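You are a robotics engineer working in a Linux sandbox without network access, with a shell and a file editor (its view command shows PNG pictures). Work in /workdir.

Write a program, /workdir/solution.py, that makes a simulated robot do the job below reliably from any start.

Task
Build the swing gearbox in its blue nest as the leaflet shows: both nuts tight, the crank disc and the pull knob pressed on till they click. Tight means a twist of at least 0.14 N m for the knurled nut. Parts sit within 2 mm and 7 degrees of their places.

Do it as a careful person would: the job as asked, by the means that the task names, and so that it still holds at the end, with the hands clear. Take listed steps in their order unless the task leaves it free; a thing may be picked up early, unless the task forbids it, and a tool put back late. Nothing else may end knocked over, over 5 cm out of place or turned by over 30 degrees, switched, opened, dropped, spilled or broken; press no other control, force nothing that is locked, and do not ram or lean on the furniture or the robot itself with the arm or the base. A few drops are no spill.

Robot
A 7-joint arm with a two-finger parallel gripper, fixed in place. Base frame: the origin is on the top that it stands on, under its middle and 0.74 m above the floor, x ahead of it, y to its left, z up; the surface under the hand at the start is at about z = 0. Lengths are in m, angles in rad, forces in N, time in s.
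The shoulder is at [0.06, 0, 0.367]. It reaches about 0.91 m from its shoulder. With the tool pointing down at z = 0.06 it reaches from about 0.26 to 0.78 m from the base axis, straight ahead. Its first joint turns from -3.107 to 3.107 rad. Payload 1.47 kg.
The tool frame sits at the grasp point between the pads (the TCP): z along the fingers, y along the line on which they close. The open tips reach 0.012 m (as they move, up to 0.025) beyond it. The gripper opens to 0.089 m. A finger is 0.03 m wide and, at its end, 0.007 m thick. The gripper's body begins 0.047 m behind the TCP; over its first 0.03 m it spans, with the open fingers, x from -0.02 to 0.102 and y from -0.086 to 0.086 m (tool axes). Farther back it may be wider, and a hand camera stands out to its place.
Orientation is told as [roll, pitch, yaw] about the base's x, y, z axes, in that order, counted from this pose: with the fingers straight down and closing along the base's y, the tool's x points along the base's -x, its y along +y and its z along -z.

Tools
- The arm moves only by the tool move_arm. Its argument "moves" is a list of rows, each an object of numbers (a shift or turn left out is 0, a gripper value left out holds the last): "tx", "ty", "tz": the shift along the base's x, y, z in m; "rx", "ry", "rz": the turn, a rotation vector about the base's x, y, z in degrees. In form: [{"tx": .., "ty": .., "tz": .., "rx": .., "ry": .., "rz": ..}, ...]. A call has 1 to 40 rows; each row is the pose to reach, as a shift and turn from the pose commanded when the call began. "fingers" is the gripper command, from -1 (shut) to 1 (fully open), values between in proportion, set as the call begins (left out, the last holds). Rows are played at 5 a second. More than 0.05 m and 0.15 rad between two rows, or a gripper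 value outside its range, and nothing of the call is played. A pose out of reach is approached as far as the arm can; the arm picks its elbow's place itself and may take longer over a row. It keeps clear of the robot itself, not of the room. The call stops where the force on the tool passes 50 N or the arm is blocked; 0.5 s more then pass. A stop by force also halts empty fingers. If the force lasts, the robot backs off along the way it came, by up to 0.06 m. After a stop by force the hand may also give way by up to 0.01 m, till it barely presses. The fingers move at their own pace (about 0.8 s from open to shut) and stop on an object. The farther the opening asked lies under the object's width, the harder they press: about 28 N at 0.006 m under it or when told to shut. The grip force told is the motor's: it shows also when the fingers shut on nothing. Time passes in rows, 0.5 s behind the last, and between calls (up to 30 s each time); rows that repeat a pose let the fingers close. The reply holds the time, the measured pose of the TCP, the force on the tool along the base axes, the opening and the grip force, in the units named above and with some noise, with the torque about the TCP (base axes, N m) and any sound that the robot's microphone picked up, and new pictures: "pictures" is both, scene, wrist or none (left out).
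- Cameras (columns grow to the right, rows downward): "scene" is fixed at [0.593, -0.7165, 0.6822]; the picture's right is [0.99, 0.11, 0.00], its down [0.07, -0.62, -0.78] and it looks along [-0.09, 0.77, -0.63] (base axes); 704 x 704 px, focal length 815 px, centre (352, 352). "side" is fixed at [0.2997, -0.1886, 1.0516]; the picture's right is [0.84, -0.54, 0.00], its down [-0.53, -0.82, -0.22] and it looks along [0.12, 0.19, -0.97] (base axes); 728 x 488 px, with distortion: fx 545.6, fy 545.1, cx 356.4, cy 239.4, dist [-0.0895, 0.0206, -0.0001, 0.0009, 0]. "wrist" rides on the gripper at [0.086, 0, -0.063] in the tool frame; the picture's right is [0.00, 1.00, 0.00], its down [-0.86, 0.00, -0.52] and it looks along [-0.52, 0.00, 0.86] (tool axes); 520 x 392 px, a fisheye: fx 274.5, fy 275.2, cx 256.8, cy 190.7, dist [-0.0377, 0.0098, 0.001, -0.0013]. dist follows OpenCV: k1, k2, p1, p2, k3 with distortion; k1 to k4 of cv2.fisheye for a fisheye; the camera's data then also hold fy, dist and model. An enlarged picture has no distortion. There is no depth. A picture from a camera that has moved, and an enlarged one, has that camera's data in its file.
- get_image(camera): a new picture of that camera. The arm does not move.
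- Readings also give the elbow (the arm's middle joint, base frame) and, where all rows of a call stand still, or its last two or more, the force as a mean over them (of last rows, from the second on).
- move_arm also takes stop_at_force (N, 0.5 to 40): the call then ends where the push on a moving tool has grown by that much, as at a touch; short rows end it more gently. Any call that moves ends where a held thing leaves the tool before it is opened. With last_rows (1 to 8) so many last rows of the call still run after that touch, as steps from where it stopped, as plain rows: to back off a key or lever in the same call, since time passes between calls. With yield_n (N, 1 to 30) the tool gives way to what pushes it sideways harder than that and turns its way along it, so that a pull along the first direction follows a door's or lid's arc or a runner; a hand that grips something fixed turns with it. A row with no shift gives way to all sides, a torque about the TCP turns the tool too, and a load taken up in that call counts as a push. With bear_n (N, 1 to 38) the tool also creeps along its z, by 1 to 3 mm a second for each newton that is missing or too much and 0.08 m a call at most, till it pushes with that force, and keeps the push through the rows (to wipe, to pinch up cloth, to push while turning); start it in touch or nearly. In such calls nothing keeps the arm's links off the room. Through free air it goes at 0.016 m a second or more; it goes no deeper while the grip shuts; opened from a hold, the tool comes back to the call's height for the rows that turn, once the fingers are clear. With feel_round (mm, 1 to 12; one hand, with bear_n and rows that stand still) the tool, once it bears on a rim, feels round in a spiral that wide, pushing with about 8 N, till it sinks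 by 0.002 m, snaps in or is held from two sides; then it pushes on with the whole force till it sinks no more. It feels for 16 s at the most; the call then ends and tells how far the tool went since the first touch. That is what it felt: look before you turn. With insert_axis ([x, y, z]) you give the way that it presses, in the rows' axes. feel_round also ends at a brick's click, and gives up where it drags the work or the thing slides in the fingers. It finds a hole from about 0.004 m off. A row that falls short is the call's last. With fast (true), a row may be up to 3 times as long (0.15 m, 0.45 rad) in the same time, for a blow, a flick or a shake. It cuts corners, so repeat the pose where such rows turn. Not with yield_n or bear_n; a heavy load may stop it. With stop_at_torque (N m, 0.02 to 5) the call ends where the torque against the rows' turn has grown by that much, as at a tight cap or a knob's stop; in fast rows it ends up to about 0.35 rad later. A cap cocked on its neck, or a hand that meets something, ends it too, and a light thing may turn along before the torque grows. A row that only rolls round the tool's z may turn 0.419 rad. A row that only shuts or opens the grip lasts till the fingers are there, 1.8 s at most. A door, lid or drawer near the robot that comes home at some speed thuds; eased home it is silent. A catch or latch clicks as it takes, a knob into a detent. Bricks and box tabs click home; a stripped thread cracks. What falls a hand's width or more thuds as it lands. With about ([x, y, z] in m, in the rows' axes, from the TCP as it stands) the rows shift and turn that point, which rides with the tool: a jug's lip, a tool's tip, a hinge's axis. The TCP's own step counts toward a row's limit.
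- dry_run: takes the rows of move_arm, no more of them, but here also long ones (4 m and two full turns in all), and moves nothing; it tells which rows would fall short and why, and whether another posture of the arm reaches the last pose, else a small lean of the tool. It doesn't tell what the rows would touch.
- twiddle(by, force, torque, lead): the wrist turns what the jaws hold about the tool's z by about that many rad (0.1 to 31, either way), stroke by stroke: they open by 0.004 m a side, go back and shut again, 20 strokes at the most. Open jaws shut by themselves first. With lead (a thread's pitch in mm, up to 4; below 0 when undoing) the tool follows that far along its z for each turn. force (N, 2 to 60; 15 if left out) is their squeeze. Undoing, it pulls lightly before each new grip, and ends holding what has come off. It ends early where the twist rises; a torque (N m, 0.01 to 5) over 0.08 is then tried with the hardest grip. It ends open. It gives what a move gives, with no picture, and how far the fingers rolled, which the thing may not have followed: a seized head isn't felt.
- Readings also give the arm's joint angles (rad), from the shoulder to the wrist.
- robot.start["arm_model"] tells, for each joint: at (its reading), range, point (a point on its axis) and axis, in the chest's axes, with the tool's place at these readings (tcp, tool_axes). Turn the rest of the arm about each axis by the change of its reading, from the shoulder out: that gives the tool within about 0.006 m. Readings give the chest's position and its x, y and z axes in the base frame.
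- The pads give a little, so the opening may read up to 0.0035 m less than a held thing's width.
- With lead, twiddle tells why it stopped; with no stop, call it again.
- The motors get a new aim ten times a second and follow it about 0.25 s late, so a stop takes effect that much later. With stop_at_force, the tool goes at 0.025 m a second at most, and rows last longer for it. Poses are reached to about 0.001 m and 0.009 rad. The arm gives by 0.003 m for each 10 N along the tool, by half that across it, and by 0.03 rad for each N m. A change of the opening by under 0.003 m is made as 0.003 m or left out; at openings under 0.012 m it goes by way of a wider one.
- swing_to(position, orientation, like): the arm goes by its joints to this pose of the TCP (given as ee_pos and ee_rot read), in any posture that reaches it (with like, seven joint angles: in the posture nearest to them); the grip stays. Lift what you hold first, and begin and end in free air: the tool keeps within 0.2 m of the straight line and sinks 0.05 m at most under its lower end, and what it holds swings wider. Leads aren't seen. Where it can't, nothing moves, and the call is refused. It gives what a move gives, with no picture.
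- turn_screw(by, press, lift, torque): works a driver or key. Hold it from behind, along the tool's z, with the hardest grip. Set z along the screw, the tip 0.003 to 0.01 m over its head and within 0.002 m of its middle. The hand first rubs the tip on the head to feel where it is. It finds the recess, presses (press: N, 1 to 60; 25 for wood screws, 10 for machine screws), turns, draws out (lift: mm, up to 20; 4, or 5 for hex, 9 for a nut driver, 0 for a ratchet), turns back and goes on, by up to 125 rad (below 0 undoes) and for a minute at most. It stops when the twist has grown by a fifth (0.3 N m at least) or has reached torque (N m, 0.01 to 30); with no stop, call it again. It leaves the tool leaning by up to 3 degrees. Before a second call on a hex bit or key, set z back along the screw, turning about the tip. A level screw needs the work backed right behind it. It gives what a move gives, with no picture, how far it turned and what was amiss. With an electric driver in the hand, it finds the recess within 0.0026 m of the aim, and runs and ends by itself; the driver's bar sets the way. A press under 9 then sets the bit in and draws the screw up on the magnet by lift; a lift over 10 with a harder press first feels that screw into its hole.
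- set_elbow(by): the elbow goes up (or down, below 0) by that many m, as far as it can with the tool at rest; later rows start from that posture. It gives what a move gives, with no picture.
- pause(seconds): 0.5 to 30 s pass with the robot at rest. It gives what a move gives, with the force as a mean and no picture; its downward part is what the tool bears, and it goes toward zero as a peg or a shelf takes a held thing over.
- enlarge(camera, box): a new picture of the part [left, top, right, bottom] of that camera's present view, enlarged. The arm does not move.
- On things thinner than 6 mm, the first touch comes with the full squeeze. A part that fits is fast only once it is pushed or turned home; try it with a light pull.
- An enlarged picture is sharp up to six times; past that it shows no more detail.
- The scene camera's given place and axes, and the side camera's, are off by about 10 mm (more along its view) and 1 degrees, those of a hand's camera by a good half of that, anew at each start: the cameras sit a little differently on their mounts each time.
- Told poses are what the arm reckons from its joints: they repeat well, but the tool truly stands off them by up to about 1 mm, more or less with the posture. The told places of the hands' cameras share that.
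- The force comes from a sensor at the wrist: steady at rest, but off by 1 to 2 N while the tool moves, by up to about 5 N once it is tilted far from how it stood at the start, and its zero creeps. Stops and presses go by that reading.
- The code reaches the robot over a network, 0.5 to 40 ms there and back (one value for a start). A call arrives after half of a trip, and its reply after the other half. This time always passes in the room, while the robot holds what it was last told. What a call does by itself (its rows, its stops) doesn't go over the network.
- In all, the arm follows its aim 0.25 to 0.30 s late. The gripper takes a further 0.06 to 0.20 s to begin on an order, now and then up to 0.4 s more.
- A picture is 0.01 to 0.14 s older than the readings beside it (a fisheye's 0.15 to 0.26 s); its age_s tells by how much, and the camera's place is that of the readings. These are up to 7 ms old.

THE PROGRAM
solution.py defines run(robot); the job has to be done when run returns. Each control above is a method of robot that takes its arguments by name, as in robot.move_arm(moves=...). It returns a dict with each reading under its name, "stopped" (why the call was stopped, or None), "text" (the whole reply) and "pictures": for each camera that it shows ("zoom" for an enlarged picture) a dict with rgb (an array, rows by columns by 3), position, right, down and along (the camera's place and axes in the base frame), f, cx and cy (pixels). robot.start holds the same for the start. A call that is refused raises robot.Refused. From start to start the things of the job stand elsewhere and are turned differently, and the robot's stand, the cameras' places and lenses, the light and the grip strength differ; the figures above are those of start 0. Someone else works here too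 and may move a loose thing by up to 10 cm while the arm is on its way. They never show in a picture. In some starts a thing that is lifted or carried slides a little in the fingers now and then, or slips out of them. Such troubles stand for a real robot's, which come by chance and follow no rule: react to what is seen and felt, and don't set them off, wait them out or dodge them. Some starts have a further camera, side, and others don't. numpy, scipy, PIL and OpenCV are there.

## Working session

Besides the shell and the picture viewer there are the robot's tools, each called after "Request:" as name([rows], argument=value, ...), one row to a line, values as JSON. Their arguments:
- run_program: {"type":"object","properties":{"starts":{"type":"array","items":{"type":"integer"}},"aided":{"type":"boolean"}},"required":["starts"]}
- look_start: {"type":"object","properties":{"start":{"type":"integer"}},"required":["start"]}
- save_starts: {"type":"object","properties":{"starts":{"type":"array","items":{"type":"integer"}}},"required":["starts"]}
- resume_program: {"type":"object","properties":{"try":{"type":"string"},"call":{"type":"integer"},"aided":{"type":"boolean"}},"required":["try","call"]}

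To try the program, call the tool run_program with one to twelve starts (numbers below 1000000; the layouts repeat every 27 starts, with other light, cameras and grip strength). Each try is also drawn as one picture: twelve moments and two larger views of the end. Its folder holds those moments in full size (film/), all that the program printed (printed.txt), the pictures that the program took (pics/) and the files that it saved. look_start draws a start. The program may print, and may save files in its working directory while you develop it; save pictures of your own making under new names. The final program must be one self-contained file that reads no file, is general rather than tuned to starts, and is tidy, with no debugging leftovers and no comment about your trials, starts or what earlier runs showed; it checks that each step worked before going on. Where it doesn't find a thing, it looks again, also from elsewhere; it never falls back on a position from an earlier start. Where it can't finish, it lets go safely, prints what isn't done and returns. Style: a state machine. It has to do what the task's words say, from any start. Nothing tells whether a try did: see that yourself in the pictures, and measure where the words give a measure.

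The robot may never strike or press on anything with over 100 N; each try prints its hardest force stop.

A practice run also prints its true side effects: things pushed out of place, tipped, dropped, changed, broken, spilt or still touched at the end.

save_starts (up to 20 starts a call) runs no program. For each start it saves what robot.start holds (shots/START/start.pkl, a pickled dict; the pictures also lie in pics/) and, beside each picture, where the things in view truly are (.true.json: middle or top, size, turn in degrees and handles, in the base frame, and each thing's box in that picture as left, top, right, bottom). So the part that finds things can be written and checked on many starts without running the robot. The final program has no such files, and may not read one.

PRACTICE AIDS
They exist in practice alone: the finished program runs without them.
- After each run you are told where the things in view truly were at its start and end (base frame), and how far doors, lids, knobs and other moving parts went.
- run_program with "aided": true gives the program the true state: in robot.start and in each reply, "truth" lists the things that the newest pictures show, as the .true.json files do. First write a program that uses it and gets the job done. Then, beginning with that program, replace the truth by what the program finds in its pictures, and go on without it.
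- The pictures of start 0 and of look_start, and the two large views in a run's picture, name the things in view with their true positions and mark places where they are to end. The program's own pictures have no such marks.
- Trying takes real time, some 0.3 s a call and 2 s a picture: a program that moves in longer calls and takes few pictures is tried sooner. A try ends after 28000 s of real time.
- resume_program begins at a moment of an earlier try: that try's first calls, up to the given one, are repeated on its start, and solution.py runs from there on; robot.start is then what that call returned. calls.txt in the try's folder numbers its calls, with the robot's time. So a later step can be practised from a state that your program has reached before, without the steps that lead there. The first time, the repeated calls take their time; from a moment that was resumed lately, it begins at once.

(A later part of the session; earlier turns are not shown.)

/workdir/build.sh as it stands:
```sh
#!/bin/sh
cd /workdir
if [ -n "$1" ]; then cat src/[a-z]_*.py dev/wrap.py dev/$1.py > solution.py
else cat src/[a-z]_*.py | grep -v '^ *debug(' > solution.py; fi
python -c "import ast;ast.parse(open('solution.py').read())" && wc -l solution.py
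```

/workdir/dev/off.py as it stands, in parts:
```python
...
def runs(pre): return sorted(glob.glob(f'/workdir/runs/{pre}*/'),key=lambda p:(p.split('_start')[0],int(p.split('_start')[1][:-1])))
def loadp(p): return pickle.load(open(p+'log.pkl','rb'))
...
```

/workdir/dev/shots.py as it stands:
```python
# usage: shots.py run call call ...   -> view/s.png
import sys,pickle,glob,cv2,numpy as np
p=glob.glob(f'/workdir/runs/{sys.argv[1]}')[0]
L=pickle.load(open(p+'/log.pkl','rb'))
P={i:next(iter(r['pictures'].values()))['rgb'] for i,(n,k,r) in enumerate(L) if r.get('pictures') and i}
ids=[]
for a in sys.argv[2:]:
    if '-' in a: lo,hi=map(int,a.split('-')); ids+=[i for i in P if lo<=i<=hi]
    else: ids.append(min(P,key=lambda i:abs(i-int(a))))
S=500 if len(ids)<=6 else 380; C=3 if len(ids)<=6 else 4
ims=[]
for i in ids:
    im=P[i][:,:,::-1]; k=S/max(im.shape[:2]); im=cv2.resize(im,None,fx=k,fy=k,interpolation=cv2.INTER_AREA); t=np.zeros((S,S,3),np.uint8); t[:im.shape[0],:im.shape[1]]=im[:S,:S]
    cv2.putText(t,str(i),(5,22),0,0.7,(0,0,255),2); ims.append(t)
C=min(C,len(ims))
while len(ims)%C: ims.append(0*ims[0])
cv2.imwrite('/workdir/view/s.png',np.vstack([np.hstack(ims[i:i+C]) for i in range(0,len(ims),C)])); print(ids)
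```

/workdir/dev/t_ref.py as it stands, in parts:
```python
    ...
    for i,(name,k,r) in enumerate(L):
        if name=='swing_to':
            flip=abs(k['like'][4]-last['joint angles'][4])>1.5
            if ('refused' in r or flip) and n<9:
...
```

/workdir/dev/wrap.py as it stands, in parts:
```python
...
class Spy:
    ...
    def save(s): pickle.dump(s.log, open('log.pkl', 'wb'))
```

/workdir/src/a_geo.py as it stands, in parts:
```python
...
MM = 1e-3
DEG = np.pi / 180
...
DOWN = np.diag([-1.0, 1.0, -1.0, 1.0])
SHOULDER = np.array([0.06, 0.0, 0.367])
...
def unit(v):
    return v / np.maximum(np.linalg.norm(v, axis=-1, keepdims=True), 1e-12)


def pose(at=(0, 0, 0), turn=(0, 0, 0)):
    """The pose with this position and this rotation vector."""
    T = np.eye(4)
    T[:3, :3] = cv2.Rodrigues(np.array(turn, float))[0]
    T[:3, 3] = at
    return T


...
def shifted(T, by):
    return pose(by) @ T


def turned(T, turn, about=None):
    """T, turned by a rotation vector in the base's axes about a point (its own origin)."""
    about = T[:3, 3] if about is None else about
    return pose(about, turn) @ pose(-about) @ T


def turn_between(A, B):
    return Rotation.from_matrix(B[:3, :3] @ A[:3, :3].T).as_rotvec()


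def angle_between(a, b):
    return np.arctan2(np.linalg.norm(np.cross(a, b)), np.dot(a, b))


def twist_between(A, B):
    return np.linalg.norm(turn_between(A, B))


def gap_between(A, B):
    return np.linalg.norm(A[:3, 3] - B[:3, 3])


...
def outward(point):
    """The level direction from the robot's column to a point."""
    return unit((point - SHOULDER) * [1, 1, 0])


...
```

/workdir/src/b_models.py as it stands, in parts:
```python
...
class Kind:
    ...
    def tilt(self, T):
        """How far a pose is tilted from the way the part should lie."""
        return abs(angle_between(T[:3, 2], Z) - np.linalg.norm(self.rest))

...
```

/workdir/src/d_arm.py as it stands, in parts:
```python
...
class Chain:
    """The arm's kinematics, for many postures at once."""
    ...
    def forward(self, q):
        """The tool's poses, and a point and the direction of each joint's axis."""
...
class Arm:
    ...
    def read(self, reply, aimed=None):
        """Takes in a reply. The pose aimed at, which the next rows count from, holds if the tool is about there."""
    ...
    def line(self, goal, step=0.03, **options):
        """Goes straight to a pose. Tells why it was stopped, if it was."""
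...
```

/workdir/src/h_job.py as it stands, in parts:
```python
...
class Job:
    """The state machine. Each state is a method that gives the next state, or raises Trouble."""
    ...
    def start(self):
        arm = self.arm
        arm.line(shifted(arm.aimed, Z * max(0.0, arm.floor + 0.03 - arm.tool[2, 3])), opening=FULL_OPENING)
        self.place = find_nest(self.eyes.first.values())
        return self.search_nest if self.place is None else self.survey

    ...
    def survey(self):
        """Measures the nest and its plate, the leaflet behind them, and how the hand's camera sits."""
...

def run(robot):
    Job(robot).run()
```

```bash
cd /workdir && python - <<'E'
from dev.off import *
out={}
for s in (62,69):
    L=loadp(f'/workdir/runs/013_start{s}/'); last=None; C=[]; seen=set()
    for i,(name,k,r) in enumerate(L):
        if name=='swing_to' and 'refused' in r:
            key=tuple(np.round(k['like'],0))
            if key not in seen and len(C)<8: seen.add(key); C.append((i,last['ee_pos'],last['ee_rot'],last['joint angles'],k))
        if 'ee_pos' in r: last=r
    out[round(L[0][2]['ee_pos'][0],4)]=C
open('dev/r4.py','w').write('CASES='+repr(out)+'''
def run(robot):
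    spy = Spy(robot); job = Job(spy); arm = job.arm
    job.start(); job.survey()
    def sw(p, o, like):
        try:
            r = spy.swing_to(position=list(p), orientation=list(o), **({} if like is None else {'like': list(like)})); arm.read(r); return np.round(r['joint angles'], 2)
        except spy.Refused as e: return 'REF'
    def up(): arm.line(shifted(arm.aimed, Z * (0.2 - arm.aimed[2, 3])))
    for i, p, o, q, k in CASES[round(robot.start['ee_pos'][0], 4)]:
        up(); a = sw(np.array(p) * [1, 1, 0] + 0.2 * Z, o, q); a = sw(p, o, q)
        print(i, 'start', a, 'wanted', np.round(q, 2)); print('    ->', sw(k['position'], k['orientation'], k['like']), 'wanted', np.round(k['like'], 2))
    nest = job.bench.nest.pose[:3, 3]; d = outward(nest)
    up(); print(sw(SHOULDER * [1, 1, 0] + 0.36 * d + 0.2 * Z, [0, 0, 0], [np.arctan2(d[1], d[0]), 0.1, 0, 2.6, 0, 0.4, 0]))
    for r in np.arange(0.34, 0.14, -0.02):
        T = pose(SHOULDER * [1, 1, 0] + r * d + 0.1 * Z) @ DOWN
        print(round(r, 2), arm.line(T), np.round(arm.q, 2), round(gap_between(T, arm.tool) / MM), round(twist_between(T, arm.tool) / DEG))
    spy.save()
''')
E
./build.sh r4
```

```text
1763 solution.py
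```

Request:
run_program(starts=[62,69])

```text
start 62: the program ran to its end; ended at 110 s after 57 calls; force stops 0; side effects: none; picture: runs/014_start62/film.png
truly, at the start (base frame, m): crank gear middle [0.345, -0.054, 0.017], turned 98.0 degrees; idler gear middle [0.271, -0.323, 0.01], turned -135.0 degrees; worm gear middle [0.39, 0.102, 0.018], turned -179.0 degrees; steel worm middle [0.21, -0.316, 0.004], turned -152.0 degrees; gearbox cover middle [0.305, -0.45, 0.014], turned -170.0 degrees; knurled nut middle [0.053, -0.285, 0.006], turned -108.0 degrees; knurled nut middle [0.173, -0.469, 0.006], turned 171.0 degrees; crank disc middle [0.285, -0.066, 0.009], turned 39.0 degrees; pull knob middle [0.037, -0.333, 0.01], turned 142.0 degrees; gearbox leaflet middle [0.49, -0.147, 0.133], turned -94.0 degrees; gearbox plate middle [0.204, -0.142, 0.028], turned -94.0 degrees
truly, at the end (base frame, m): crank gear middle [0.345, -0.054, 0.017], turned 98.0 degrees; idler gear middle [0.271, -0.323, 0.01], turned -135.0 degrees; worm gear middle [0.39, 0.102, 0.018], turned -179.0 degrees; steel worm middle [0.21, -0.316, 0.004], turned -152.0 degrees; gearbox cover middle [0.305, -0.45, 0.014], turned -170.0 degrees; knurled nut middle [0.053, -0.285, 0.006], turned -108.0 degrees; knurled nut middle [0.173, -0.469, 0.006], turned 171.0 degrees; crank disc middle [0.285, -0.066, 0.009], turned 39.0 degrees; pull knob middle [0.037, -0.333, 0.01], turned 142.0 degrees; gearbox plate middle [0.204, -0.142, 0.028], turned -94.0 degrees; gearbox leaflet middle [0.49, -0.147, 0.133], turned -94.0 degrees
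26 start [-1.67  0.17  0.53  2.89 -0.27 -0.08 -0.3 ] wanted [-1.66  0.17  0.51  2.89 -0.3  -0.08 -0.27]
    -> [-0.86  0.18  0.53  2.8   2.66 -0.21 -1.37] wanted [-0.74  0.18  0.32  2.77  2.86 -0.21 -1.63]
27 start [-1.66  0.17  0.51  2.89 -0.29 -0.08 -0.28] wanted [-1.66  0.17  0.51  2.89 -0.3  -0.08 -0.27]
    -> [-0.36  0.18 -0.23  2.77 -2.96 -0.21 -2.27] wanted [-0.29  0.18 -0.35  2.78 -2.86 -0.21 -2.41]
29 start [-0.7   0.12 -0.15  2.8  -0.26  0.08  0.54] wanted [-0.69  0.12 -0.16  2.8  -0.25  0.08  0.53]
    -> [ 0.54  0.17 -0.39  2.94  2.24 -0.14 -0.44] wanted [ 0.5   0.18 -0.39  2.91  2.32 -0.15 -0.56]
70 start [-1.47  0.13  0.52  2.93 -0.2  -0.07  2.7 ] wanted [-1.48  0.13  0.52  2.93 -0.21 -0.08  2.7 ]
    -> [-0.83  0.18  0.46  2.79  2.74 -0.21  1.68] wanted [-0.74  0.18  0.33  2.78  2.86 -0.21  1.51]
71 start [-1.45  0.13  0.52  2.93 -0.14 -0.08  2.65] wanted [-1.48  0.13  0.52  2.93 -0.21 -0.08  2.7 ]
    -> [-0.29  0.18 -0.35  2.77 -2.86 -0.21  0.73] wanted [-0.29  0.18 -0.35  2.78 -2.86 -0.21  0.73]
110 start [ 0.25  0.17 -0.85  2.86  1.06  0.11  2.84] wanted [ 0.22  0.17 -0.83  2.86  1.08  0.11  2.81]
    -> [ 0.52  0.18 -0.4   2.92  2.31 -0.14  2.6 ] wanted [ 0.53  0.18 -0.43  2.91  2.35 -0.14  2.55]
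111 start [ 0.23  0.17 -0.84  2.86  1.07  0.11  2.82] wanted [ 0.22  0.17 -0.83  2.86  1.08  0.11  2.81]
    -> [-0.27  0.08 -0.02  2.69  2.54 -0.33  1.76] wanted [-0.29  0.08 -0.01  2.68  2.56 -0.33  1.74]
146 start [-0.46  0.19  0.07  2.65  2.74 -0.33  1.02] wanted [-0.46  0.19  0.07  2.65  2.74 -0.34  1.01]
    -> REF wanted [-1.05  0.13  0.56  2.8   2.86 -0.24  0.13]
[-2.36 -1.49  1.34  2.48  1.34  1.65  1.42]
0.34 None [-2.29 -1.55  1.64  2.58  1.62  1.52  1.41] 1 0
0.32 None [-2.23 -1.54  1.65  2.65  1.62  1.51  1.4 ] 1 0
0.3 None [-2.16 -1.55  1.65  2.72  1.63  1.52  1.4 ] 1 0
0.28 None [-2.22 -0.1   1.55  2.9   0.42  0.26  2.08] 1 0
0.26 None [-1.64 -0.1   0.98  2.97  0.37  0.24  2.12] 1 0
0.24 None [-1.37 -0.15  0.74  3.04  0.45  0.24  2.07] 1 0
0.22 None [-1.19 -0.21  0.6   3.1   0.51  0.24  2.05] 1 0
0.2 None [-0.44 -0.28 -0.58  3.16 -0.62  0.26  2.73] 1 0
0.18 None [-0.28 -0.34 -0.85  3.16 -0.88  0.33  2.89] 13 0
0.16 None [-0.29 -0.34 -0.85  3.16 -0.88  0.33  2.89] 32 0

start 69: the program ran to its end; ended at 107 s after 56 calls; force stops 0; side effects: none; picture: runs/014_start69/film.png
truly, at the start (base frame, m): crank gear middle [0.021, 0.315, 0.017], turned 110.0 degrees; idler gear middle [0.164, 0.404, 0.01], turned -87.0 degrees; worm gear middle [0.257, 0.296, 0.018], turned -113.0 degrees; steel worm middle [0.299, 0.218, 0.004], turned 74.0 degrees; gearbox cover middle [0.386, 0.173, 0.014], turned -6.0 degrees; knurled nut middle [0.337, 0.28, 0.006], turned 34.0 degrees; knurled nut middle [0.43, -0.069, 0.006], turned 116.0 degrees; crank disc middle [0.319, 0.012, 0.009], turned -7.0 degrees; pull knob middle [0.487, -0.106, 0.01], turned -154.0 degrees; gearbox leaflet middle [0.479, 0.33, 0.133], turned -41.0 degrees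; gearbox plate middle [0.264, 0.141, 0.028], turned -41.0 degrees
truly, at the end (base frame, m): crank gear middle [0.021, 0.315, 0.017], turned 110.0 degrees; idler gear middle [0.164, 0.404, 0.01], turned -87.0 degrees; worm gear middle [0.257, 0.296, 0.018], turned -113.0 degrees; steel worm middle [0.299, 0.218, 0.004], turned 74.0 degrees; gearbox cover middle [0.386, 0.173, 0.014], turned -6.0 degrees; knurled nut middle [0.337, 0.28, 0.006], turned 34.0 degrees; knurled nut middle [0.43, -0.069, 0.006], turned 116.0 degrees; crank disc middle [0.319, 0.012, 0.009], turned -7.0 degrees; pull knob middle [0.487, -0.106, 0.01], turned -154.0 degrees; gearbox plate middle [0.264, 0.141, 0.028], turned -41.0 degrees; gearbox leaflet middle [0.479, 0.33, 0.133], turned -41.0 degrees
25 start [ 1.08  0.22 -0.16  2.82 -0.1  -0.14 -2.41] wanted [ 1.09  0.22 -0.16  2.82 -0.06 -0.14 -2.43]
    -> [ 0.95  0.32 -0.31  2.53 -2.83 -0.32 -2.07] wanted [ 0.94  0.32 -0.28  2.53 -2.85 -0.32 -2.03]
26 start [ 1.09  0.22 -0.16  2.82 -0.09 -0.14 -2.41] wanted [ 1.09  0.22 -0.16  2.82 -0.06 -0.14 -2.43]
    -> [ 0.45  0.33  0.41  2.54  2.73 -0.33 -1.19] wanted [ 0.53  0.32  0.29  2.53  2.85 -0.32 -1.34]
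145 start [ 0.17  0.26  0.36  2.76  0.   -0.13  2.62] wanted [ 0.16  0.26  0.35  2.76 -0.07 -0.13  2.68]
    -> [ 0.33  0.28  0.42  2.6   2.75 -0.32  0.09] wanted [ 0.41  0.27  0.31  2.59  2.85 -0.3  -0.05]
148 start [ 0.14  0.26  0.37  2.76 -0.07 -0.12  2.68] wanted [ 0.16  0.26  0.35  2.76 -0.07 -0.13  2.68]
    -> [ 0.77 -0.06 -0.19  3.09 -0.14  0.11  2.32] wanted [ 0.41  0.27  0.31  2.59  2.85 -0.3  -0.57]
151 start [ 0.54  0.1  -0.06  2.98 -1.   -0.27  0.45] wanted [ 0.56  0.1  -0.09  2.97 -1.02 -0.28  0.47]
    -> [ 0.84  0.27 -0.29  2.59 -2.89 -0.3  -0.71] wanted [ 0.87  0.27 -0.33  2.59 -2.86 -0.3  -0.75]
154 start [ 0.55  0.1  -0.07  2.98 -1.   -0.28  0.45] wanted [ 0.56  0.1  -0.09  2.97 -1.02 -0.28  0.47]
    -> [ 0.87  0.23 -0.02  2.69 -0.02  0.23 -0.52] wanted [ 0.86  0.23 -0.01  2.69 -0.03  0.24 -0.52]
155 start [ 0.53  0.1  -0.05  2.97 -1.04 -0.26  0.5 ] wanted [ 0.56  0.1  -0.09  2.97 -1.02 -0.28  0.47]
    -> [0.54 0.26 0.02 2.64 0.   0.26 0.21] wanted [0.56 0.26 0.   2.64 0.01 0.26 0.2 ]
223 start [ 1.21  0.2  -0.29  2.83 -0.08 -0.12 -2.63] wanted [ 1.21  0.2  -0.26  2.83  0.05 -0.12 -2.73]
    -> [ 0.34  0.28  0.4   2.6   2.78 -0.31 -2.21] wanted [ 0.4   0.27  0.31  2.59  2.85 -0.3  -2.32]
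[-1.01  1.28  1.77  2.49 -1.24  1.45 -1.65]
0.34 None [-1.01  1.32  1.46  2.58 -1.53  1.3  -1.58] 1 0
0.32 None [-1.07  1.31  1.47  2.65 -1.54  1.29 -1.58] 1 0
0.3 None [-1.13  1.3   1.48  2.72 -1.55  1.28 -1.57] 1 0
0.28 None [-1.2   1.3   1.48  2.79 -1.56  1.29 -1.57] 1 0
0.26 None [-1.28  1.29  1.49  2.85 -1.57  1.28 -1.58] 1 0
0.24 None [-1.36  1.28  1.5   2.92 -1.58  1.27 -1.59] 1 0
0.22 None [-1.38  1.28  1.5   2.93 -1.58  1.27 -1.6 ] 16 0
0.2 None [-1.38  1.28  1.5   2.93 -1.58  1.27 -1.6 ] 36 0
0.18 None [-1.38  1.28  1.5   2.93 -1.58  1.27 -1.6 ] 56 0
0.16 None [-1.38  1.28  1.5   2.93 -1.58  1.27 -1.6 ] 76 0
```

```bash
cd /workdir && cat > dev/t_ref2.py <<'E'
from dev.off import *
for s,lo,hi in [(62,24,36),(62,68,76),(62,108,116),(62,143,150),(69,24,30),(69,143,160)]:
    L=loadp(f'/workdir/runs/013_start{s}/'); last=None; c=Chain(L[0][2]); print()
    for i,(name,k,r) in enumerate(L):
        if name=='swing_to' and lo<=i<=hi:
            q0=np.array(last['joint angles']); T=c.forward(np.linspace(q0,k['like'],21))[0]; tilt=np.degrees(np.arccos(-T[:,2,2]))
            print(s,i,'REF' if 'refused' in r else 'ok ',np.round(q0,1),'->',np.round(k['like'],1),'z',T[[0,-1],2,3].round(3),T[:,2,3].min().round(3),'tilt',tilt[[0,-1]].round(),tilt.max().round(),'o',last['opening'],'' if 'refused' in r else (np.abs(np.array(r['joint angles'])-k['like']).max().round(2),round(r['clock']-last['clock'],1)))
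        if 'ee_pos' in r: last=r
for p in runs('013'):
    L=loadp(p)
    for i,(name,k,r) in enumerate(L):
        if name=='swing_to' and 'ee_pos' in r and (np.abs(np.array(r['joint angles'])-k['like']).max()>0.3): print(p[-3:-1],i,np.round(last['joint angles'],1),np.round(k['like'],1),np.round(r['joint angles'],1),(r['stopped'] or '')[:50])
        if 'ee_pos' in r: last=r
E
python -m dev.t_ref2
```

```text
62 25 ok  [-1.2  0.3  0.   2.7 -0.   0.2 -1.6] -> [-1.6  0.2  0.5  2.9 -0.3 -0.1 -0.3] z [0.07 0.09] 0.069 tilt [ 0. 12.] 12.0 o 0.0422 (np.float64(0.05), 2.3)
62 26 REF [-1.7  0.2  0.5  2.9 -0.3 -0.1 -0.3] -> [-0.7  0.2  0.3  2.8  2.9 -0.2 -1.6] z [0.09 0.08] 0.079 tilt [12.  0.] 13.0 o 0.0422 
62 27 REF [-1.7  0.2  0.5  2.9 -0.3 -0.1 -0.3] -> [-0.3  0.2 -0.3  2.8 -2.9 -0.2 -2.4] z [0.09 0.08] 0.079 tilt [12. nan] nan o 0.0422 
62 28 ok  [-1.7  0.2  0.5  2.9 -0.3 -0.1 -0.3] -> [-0.7  0.1 -0.1  2.8 -0.3  0.1  0.5] z [0.09 0.1 ] 0.089 tilt [12.  9.] 12.0 o 0.0422 (np.float64(0.03), 1.8)
62 29 REF [-0.7  0.1 -0.2  2.8 -0.3  0.1  0.5] -> [ 0.5  0.2 -0.4  2.9  2.3 -0.1 -0.6] z [0.1  0.08] 0.079 tilt [ 9. 10.] 10.0 o 0.0422 
62 32 ok  [-0.7  0.1 -0.2  2.8 -0.3  0.1  0.5] -> [-0.8  0.2  0.   2.7  0.   0.2  0.6] z [0.1  0.07] 0.071 tilt [ 8. nan] nan o 0.0422 (np.float64(0.03), 1.2)

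62 69 ok  [-0.7  0.2 -0.1  2.7  0.1  0.2  1.2] -> [-1.4  0.1  0.5  2.9 -0.3 -0.1  2.8] z [0.07 0.09] 0.07 tilt [ 0. 11.] 11.0 o 0.0422 (np.float64(0.09), 2.4)
62 70 REF [-1.5  0.1  0.5  2.9 -0.2 -0.1  2.7] -> [-0.7  0.2  0.3  2.8  2.9 -0.2  1.5] z [0.09 0.08] 0.08 tilt [11.  0.] 12.0 o 0.0422 
62 71 REF [-1.5  0.1  0.5  2.9 -0.2 -0.1  2.7] -> [-0.3  0.2 -0.4  2.8 -2.9 -0.2  0.7] z [0.09 0.08] 0.08 tilt [11. nan] nan o 0.0422 
62 74 ok  [-1.5  0.1  0.5  2.9 -0.2 -0.1  2.7] -> [-1.2  0.2  0.   2.8  0.   0.2  2.2] z [0.09 0.07] 0.071 tilt [11. nan] nan o 0.0422 (np.float64(0.06), 1.5)

62 109 ok  [-1.2  0.2 -0.1  2.7  0.2  0.2  2.7] -> [ 0.2  0.2 -0.8  2.9  1.1  0.1  2.8] z [0.07 0.09] 0.069 tilt [nan  7.] nan o 0.0422 (np.float64(0.01), 2.3)
62 110 REF [ 0.2  0.2 -0.8  2.9  1.1  0.1  2.8] -> [ 0.5  0.2 -0.4  2.9  2.3 -0.1  2.5] z [0.09 0.08] 0.079 tilt [ 7. 10.] 10.0 o 0.0422 
62 111 REF [ 0.2  0.2 -0.8  2.9  1.1  0.1  2.8] -> [-0.3  0.1 -0.   2.7  2.6 -0.3  1.7] z [0.09 0.12] 0.089 tilt [ 7. 12.] 16.0 o 0.0422 
62 114 ok  [ 0.2  0.2 -0.8  2.9  1.1  0.1  2.8] -> [-1.2  0.2  0.   2.8  0.   0.2  2.7] z [0.09 0.07] 0.071 tilt [ 7. nan] nan o 0.0422 (np.float64(0.07), 2.3)

62 145 ok  [ 0.5  0.1 -0.3  3.   2.  -0.1  3.1] -> [-0.4  0.2  0.   2.6  2.8 -0.3  1. ] z [0.08 0.1 ] 0.078 tilt [10.  7.] 11.0 o 0.05 (np.float64(0.04), 3.3)
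62 146 REF [-0.5  0.2  0.1  2.6  2.7 -0.3  1. ] -> [-1.1  0.1  0.6  2.8  2.9 -0.2  0.1] z [0.1  0.09] 0.09 tilt [ 7. nan] nan o 0.05 
62 147 ok  [-0.5  0.2  0.1  2.6  2.7 -0.3  1. ] -> [-1.2  0.1  0.7  2.7  2.9 -0.3 -0.2] z [0.1 0.1] 0.099 tilt [ 7. nan] nan o 0.05 (np.float64(0.02), 2.0)
62 150 ok  [-1.2  0.1  0.7  2.7  2.9 -0.3 -0.2] -> [-0.9  0.1  0.5  2.8  2.9 -0.2  1.6] z [0.1  0.09] 0.09 tilt [nan nan] nan o 0.05 (np.float64(0.15), 3.0)

69 24 ok  [ 0.7  0.2  0.   2.7 -0.1  0.2 -0.5] -> [ 1.1  0.2 -0.1  2.8  0.1 -0.1 -2.5] z [0.07 0.09] 0.07 tilt [ 0. 14.] 14.0 o 0.042 (np.float64(0.14), 3.1)
69 25 REF [ 1.1  0.2 -0.2  2.8 -0.1 -0.1 -2.4] -> [ 0.9  0.3 -0.3  2.5 -2.9 -0.3 -2. ] z [0.09 0.08] 0.08 tilt [14.  0.] 17.0 o 0.042 
69 26 REF [ 1.1  0.2 -0.2  2.8 -0.1 -0.1 -2.4] -> [ 0.5  0.3  0.3  2.5  2.9 -0.3 -1.3] z [0.09 0.08] 0.079 tilt [14.  0.] 19.0 o 0.042 
69 27 ok  [ 1.1  0.2 -0.2  2.8 -0.1 -0.1 -2.4] -> [ 0.9  0.  -0.   3.   0.8  0.2 -2.4] z [0.09 0.08] 0.082 tilt [14. 10.] 14.0 o 0.042 (np.float64(0.09), 1.7)

69 144 ok  [ 1.   0.3 -0.2  2.5  0.2  0.3  2.8] -> [ 0.2  0.3  0.3  2.8 -0.2 -0.1  2.8] z [0.07 0.09] 0.074 tilt [ 0. 16.] 16.0 o 0.0156 (np.float64(0.1), 1.7)
69 145 REF [ 0.2  0.3  0.4  2.8 -0.1 -0.1  2.7] -> [ 0.4  0.3  0.3  2.6  2.9 -0.3 -0. ] z [0.09 0.08] 0.083 tilt [16.  0.] 18.0 o 0.0156 
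69 146 REF [ 0.2  0.3  0.4  2.8 -0.1 -0.1  2.7] -> [ 0.4  0.3  0.3  2.6  2.9 -0.3 -0.2] z [0.09 0.08] 0.083 tilt [16.  0.] 18.0 o 0.0156 
69 147 REF [ 0.2  0.3  0.4  2.8 -0.1 -0.1  2.7] -> [ 0.4  0.3  0.3  2.6  2.9 -0.3 -0.4] z [0.09 0.08] 0.083 tilt [16.  0.] 18.0 o 0.0156 
69 148 REF [ 0.2  0.3  0.4  2.8 -0.1 -0.1  2.7] -> [ 0.4  0.3  0.3  2.6  2.9 -0.3 -0.6] z [0.09 0.08] 0.083 tilt [16.  0.] 18.0 o 0.0156 
69 149 REF [ 0.2  0.3  0.4  2.8 -0.1 -0.1  2.7] -> [ 0.4  0.3  0.3  2.6  2.9 -0.3 -0.7] z [0.09 0.08] 0.083 tilt [16.  0.] 18.0 o 0.0156 
69 150 ok  [ 0.2  0.3  0.4  2.8 -0.1 -0.1  2.7] -> [ 0.6  0.1 -0.2  3.  -1.  -0.3  0.5] z [0.09 0.1 ] 0.094 tilt [16. 18.] 18.0 o 0.0156 (np.float64(0.07), 3.7)
69 151 REF [ 0.6  0.1 -0.1  3.  -1.  -0.3  0.5] -> [ 0.9  0.3 -0.3  2.6 -2.9 -0.3 -0.7] z [0.1  0.08] 0.084 tilt [18.  0.] 18.0 o 0.0156 
69 154 REF [ 0.6  0.1 -0.1  3.  -1.  -0.3  0.5] -> [ 0.9  0.2 -0.   2.7 -0.   0.2 -0.5] z [0.1  0.07] 0.075 tilt [18.  1.] 18.0 o 0.0156 
69 155 REF [ 0.6  0.1 -0.1  3.  -1.  -0.3  0.5] -> [0.6 0.3 0.  2.6 0.  0.3 0.2] z [0.1  0.07] 0.075 tilt [18.  1.] 18.0 o 0.0156 
69 156 ok  [ 0.6  0.1 -0.1  3.  -1.  -0.3  0.5] -> [0.7 0.2 0.  2.7 0.  0.2 0.3] z [0.1  0.07] 0.075 tilt [18.  1.] 18.0 o 0.0156 (np.float64(0.0), 2.9)
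62 190 [-1.3  0.7  0.4  2.   2.7 -0.6 -1.2] [-1.   0.2  0.4  2.7  2.9 -0.3 -0.8] [-1.2  0.5  0.5  2.2  2.7 -0.5 -1. ] the held thing left the tool; the commanded pose i
69 50 [ 1.2  0.  -0.1  2.9 -0.   0.2 -2.1] [ 0.5  0.   0.   3.   0.   0.2 -2.3] [ 0.9  0.  -0.4  3.   0.   0.2 -2.3] 
75 243 [-0.1  0.3 -0.   2.6  0.   0.3  1.5] [-0.   0.4  0.   2.2  0.   0.6  1.4] [-0.1  0.3 -0.   2.5  0.   0.4  1.5] the force on the tool passed its limit at 66 N (th
79 173 [ 0.3  0.1 -0.7  3.   0.4  0.1  1.4] [-0.6  0.   0.   2.8  0.1  0.4  1.7] [-0.3  0.  -0.3  2.8  0.1  0.4  1.7] /workdir/dev/t_ref2.py:6: RuntimeWarning: invalid value encountered in arccos
  q0=np.array(last['joint angles']); T=c.forward(np.linspace(q0,k['like'],21))[0]; tilt=np.degrees(np.arccos(-T[:,2,2]))
```

```bash
cd /workdir && cat > dev/t_ref3.py <<'E'
from dev.off import *
rows=[]
for p in runs('013'):
    L=loadp(p); last=None; c=Chain(L[0][2])
    for i,(name,k,r) in enumerate(L):
        if name=='swing_to' and last['gripper_force']>10 and last['opening']>0.004:
            q0=np.array(last['joint angles']); s=np.linspace(0,1,21); T=c.forward(np.linspace(q0,k['like'],21))[0]
            w=turn_between(T[0],T[-1]); dev=max(twist_between(turned(T[0],a*w),t) for a,t in zip(s,T))/DEG
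            up=T[:,2,:3]  # world z in tool axes
            ud=max(angle_between(unit((1-a)*up[0]+a*up[-1]),u) for a,u in zip(s,up))/DEG
            u0=max(angle_between(up[0],u) for u in up)/DEG; ue=angle_between(up[0],up[-1])/DEG
            zd=max(angle_between(unit((1-a)*T[0,:3,2]+a*T[-1,:3,2]),t[:3,2]) for a,t in zip(s,T))/DEG
            ld=np.linalg.norm(T[:,:3,3]-np.linspace(T[0,:3,3],T[-1,:3,3],21),axis=1).max()
            rows.append(('REF' if 'refused' in r else 'ok ',p[-3:-1],i,*np.round([dev,ud,u0,ue,zd,ld*1e3,abs(q0[4]-k['like'][4]),T[-1,2,3]*1e3,np.linalg.norm(T[-1,:3,3]-T[0,:3,3])*1e3],1)))
        if 'ee_pos' in r: last=r
print(len(rows)); seen=set()
for r in rows:
    key=(r[0],r[1],round(r[9]*2),round(r[4]/4))
    if (r[0]=='REF' or r[9]>0.7 or r[4]>6) and key not in seen: seen.add(key); print(*r)
E
python -m dev.t_ref3
```

```text
292
REF 62 26 5.8 5.6 11.6 11.6 7.0 89.3 3.2 79.9 189.0
REF 62 27 179.9 15.4 20.7 11.6 7.8 100.6 2.6 79.9 189.0
REF 62 29 5.8 5.7 5.5 1.6 5.8 55.5 2.6 79.0 191.4
REF 62 48 7.1 6.9 11.0 11.0 7.2 89.1 3.0 79.7 157.9
REF 62 51 6.1 6.0 4.6 4.6 6.1 56.9 2.7 78.6 174.1
REF 62 91 179.7 18.2 22.9 10.2 8.9 128.4 3.3 80.2 233.9
ok  62 109 1.2 1.4 7.0 7.0 1.0 12.3 0.9 89.0 149.5
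REF 62 110 2.5 2.3 5.1 5.1 2.7 24.5 1.3 78.8 148.8
REF 62 111 6.9 6.8 9.5 5.9 7.0 39.2 1.5 124.2 84.9
ok  62 130 2.3 2.1 4.4 4.4 2.7 22.5 1.4 79.0 133.7
ok  69 24 4.0 6.9 14.1 14.1 0.3 3.1 0.1 90.2 72.2
REF 69 25 8.2 10.5 14.0 14.0 11.3 103.2 2.8 80.1 133.8
REF 69 26 180.0 18.2 23.0 14.0 13.6 123.9 2.9 80.1 133.8
ok  69 27 2.4 1.3 23.2 23.2 4.6 21.9 0.9 81.8 127.2
ok  69 150 179.3 13.3 33.3 33.3 2.7 14.5 1.0 104.3 138.9
REF 69 151 4.3 12.5 20.0 17.7 7.4 60.2 1.8 84.4 99.3
REF 69 154 6.3 7.1 18.8 18.8 5.4 32.6 1.0 74.9 57.0
REF 69 155 5.9 4.2 18.8 18.8 7.4 35.0 1.0 74.9 125.3
ok  69 156 5.2 3.5 18.8 18.8 6.8 34.1 1.0 74.9 91.3
REF 69 174 8.1 9.9 14.9 14.9 11.3 108.6 3.0 84.4 150.2
REF 69 223 179.9 15.4 18.7 14.5 12.5 118.7 2.8 84.5 158.0
REF 69 272 179.9 17.6 22.8 15.3 11.7 110.9 2.7 84.7 160.6
REF 69 273 179.9 18.2 23.8 15.3 11.7 111.0 2.7 84.7 160.5
```

```bash
cd /workdir && grep -v '^STATE' runs/013_start64/debug.txt | sed -n '12,42p' | sed 's/ w[0-9]* c[0-9]*//' | cut -c1-150; python dev/shots.py 013_start64 12-30; cp view/s.png view/s1.png; grep -v '^STATE' runs/013_start75/debug.txt | grep -B14 -A12 'TROUBLE stopped on' | sed 's/ w[0-9]* c[0-9]*//' | cut -c1-200
```

```text
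  #13 swing  t15.1 p[0.2334, 0.3146, 0.1297] r[-0.    0.   -1.05] F[-0.3, -0.2, 0.0] o0.0888 g0.2    dq 0.02
  #15 enlarge
identify steel worm [[0.87, 0.82], [0.87, 0.82]] 2 0.87 0.82 [0.199 0.376 0.005] 0
  #16 move_1 {'fingers': 0.146} t18.3 p[0.2333, 0.3146, 0.1295] r[-0.    0.   -1.05] F[0.0, 0.0, 0.3] o0.0508 g0.1 {'mean force': [-0.06, -0.06, 0.13]
  #17 swing  t20.5 p[0.1887, 0.3718, 0.0681] r[0.   0.   0.44] F[0.1, -0.2, 0.1] o0.0508 g0.0    dq 0.04
grip 0.042 0 0.69 2.6 [ 1.236  0.355  0.     2.515  0.     0.271 -2.348]
  #19 enlarge
identify steel worm [[0.45, 0.0], [0.45, 0.0]] 2 0.45 0.0 [0.199 0.376 0.004] 0
TROUBLE the steel worm is no longer where it was
  #20 move_1 {'fingers': 0.321} t23.0 p[0.189, 0.3714, 0.0673] r[0.   0.   0.44] F[-0.1, 0.0, 0.1] o0.0588 g0.0 {'mean force': [0.03, -0.07, 0.15]}  
  #21 swing  t24.5 p[0.1627, 0.3702, 0.2463] r[ 0. -0.  0.] F[-0.3, -0.3, 0.1] o0.0588 g0.1    dq 0.07
  #23 get_image
  #24 swing  t28.2 p[0.2221, 0.3682, 0.1294] r[-0.   -0.   -1.39] F[-0.1, 0.0, 0.2] o0.0588 g0.1    dq 0.03
  #26 enlarge
identify steel worm [[0.86, 0.82], [0.88, 0.82]] 2 0.86 0.82 [0.211 0.438 0.005] 0
TROUBLE there is no way to take the steel worm
  #27 move_1 {'fingers': 0.501} t31.1 p[0.2219, 0.3683, 0.1296] r[-0.  -0.  -1.4] F[-0.2, -0.1, 0.4] o0.0668 g0.0 {'mean force': [-0.14, 0.0, 0.25]}  
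  #28 swing  t32.3 p[0.208, 0.3908, 0.2465] r[-0.    0.   -1.05] F[-0.1, -0.2, -0.1] o0.0668 g0.1    dq 0.09
  #30 get_image
  #31 swing  t35.0 p[0.2179, 0.3913, 0.1261] r[-0.  -0.  -1.4] F[0.4, 0.0, 0.4] o0.0668 g0.1    dq 0.02
  #33 enlarge
identify steel worm [[0.83, 0.82], [0.88, 0.82]] 2 0.83 0.82 [0.211 0.438 0.005] 0
TROUBLE there is no way to take the steel worm
  #34 move_1 {'fingers': 0.681} t37.8 p[0.2177, 0.3911, 0.1259] r[-0.   0.  -1.4] F[0.1, 0.2, 0.1] o0.0748 g0.0 {'mean force': [-0.02, 0.08, 0.16]}  
  #35 swing  t39.1 p[0.204, 0.4133, 0.2473] r[ 0.    0.   -1.05] F[-0.1, 0.1, 0.4] o0.0748 g0.2    dq 0.06
  #37 get_image
  #38 swing  t42.3 p[0.3246, 0.1384, 0.126] r[-0.    0.   -2.45] F[-0.1, 0.3, 0.1] o0.0748 g0.0    dq 0.03
  #40 enlarge
identify steel worm [[0.15, 0.3], [0.2, 0.31]] 2 0.15 0.3 [0.357 0.165 0.004] 0
  #41 swing  t45.6 p[0.2199, 0.3725, 0.1296] r[ 0.   0.  -1.4] F[-0.3, 0.0, 0.3] o0.0748 g0.0    dq 0.01
  #43 enlarge
[12, 15, 19, 23, 26, 30]
  #232 move_1 {'fingers': -1.0} t575.2 p[0.4298, -0.0539, 0.0849] r[-0.   -0.01  1.44] F[-0.9, -0.5, 0.1] o0.0184 g27.8 {'mean force': [-0.95, -0.37, 0.09]}  
  #233 move_1  t576.0 p[0.4296, -0.0535, 0.0903] r[-0.   -0.01  1.44] F[-1.2, -0.4, 0.1] o0.0184 g27.8   
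  #234 swing  t576.9 p[0.4307, -0.0534, 0.0921] r[0.   0.   1.44] F[-1.1, -0.6, 0.3] o0.0184 g27.5    dq 0.06
  #235 move_5 {'stop_at_force': 3.5} t578.1 p[0.4314, -0.0533, 0.0905] r[0.   0.   1.44] F[-1.1, -0.3, 1.4] o0.0184 g28.3  stopped in row 4: the force on the tool changed by as much as was asked; the 
  #236 move_4 {'stop_at_force': 3.5} t579.7 p[0.4305, -0.0532, 0.0847] r[0.   0.   1.44] F[-0.9, -0.7, 0.3] o0.0184 g27.5  stopped in row 4: the force on the tool changed by as much as was asked; the 
  #237 move_10 {'bear_n': 12, 'insert_axis': [0, 0, -1]} t582.2 p[0.4314, -0.0534, 0.0846] r[0.   0.   1.44] F[-4.4, 0.7, 12.1] o0.0184 g27.7 {'mean force': [-4.38, 0.34, 11.81]}  
  #238 move_10 {'bear_n': 24, 'insert_axis': [0, 0, -1]} t584.8 p[0.4319, -0.0536, 0.0842] r[0.   0.   1.44] F[-8.5, 1.1, 22.7] o0.0184 g28.0 {'mean force': [-8.22, 0.73, 23.16]}  
  #239 move_10 {'bear_n': 38, 'insert_axis': [0, 0, -1]} t587.4 p[0.4322, -0.0532, 0.0834] r[0.   0.   1.44] F[-14.0, 0.9, 38.8] o0.0184 g28.3 {'heard': 'snap', 'mean force': [-13.35, 1.24, 37.14]}  
  #240 move_1  t588.2 p[0.4312, -0.0534, 0.0833] r[-0.01 -0.    1.44] F[-4.4, 0.2, 16.7] o0.0184 g27.8   
  #242 enlarge
sight 0.75 [ 0.38  0.35  0.14  0.35 -0.14  0.05  0.05  0.41 -0.21]
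check 0.85 [0.6 0.2 0. ] 0.5 True
STEP crank disc
  #243 swing  t590.9 p[0.451, -0.0368, 0.0932] r[ 0.06 -0.02  1.54] F[-2.2, -1.1, -1.3] o0.0 g22.7  the force on the tool passed its limit at 66 N (the readings are from after the stop); the commanded
TROUBLE stopped on the way: the force on the tool passed its limit at 66 N (the readings are from after the stop); the commanded pose is now the measured one
  #244 move_1 {'fingers': -0.82} t592.1 p[0.4512, -0.039, 0.0933] r[ 0.05 -0.02  1.54] F[-1.0, -0.6, 0.4] o0.008 g0.1 {'mean force': [-1.07, -0.8, 0.35]}  
  #245 swing  t593.4 p[0.4557, -0.062, 0.2476] r[-0.   -0.    1.74] F[-1.3, -0.6, 0.6] o0.008 g0.0    dq 0.05
  #247 get_image
  #248 swing  t596.0 p[0.5266, -0.0138, 0.1324] r[0.  0.  2.1] F[-1.5, -0.6, 0.0] o0.008 g0.0    dq 0.01
  #250 enlarge
identify crank disc [[0.88, 0.98], [0.89, 0.98]] 2 0.88 0.98 [ 0.56  -0.074  0.009] 0
  #251 move_1 {'fingers': -0.236} t598.7 p[0.5264, -0.014, 0.1326] r[0.   0.   2.09] F[-1.2, -0.7, 0.4] o0.034 g0.0 {'mean force': [-1.22, -0.65, 0.19]}  
  #252 swing  t600.9 p[0.5597, -0.0749, 0.0695] r[-0.    0.   -3.01] F[-1.3, -0.2, -0.3] o0.034 g0.0    dq 0.01
grip 0.025 0 0.43 0.48 [-0.148  0.573  0.     2.09   0.     0.478 -0.279]
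  #254 enlarge
identify crank disc [[0.86, 0.97], [0.86, 0.97]] 2 0.86 0.97 [ 0.56  -0.075  0.009] 0
  #255 move_1  t603.1 p[0.5597, -0.0747, 0.0697] r[-0.  0. -3.] F[-1.3, -0.3, 0.1] o0.034 g0.0   
```

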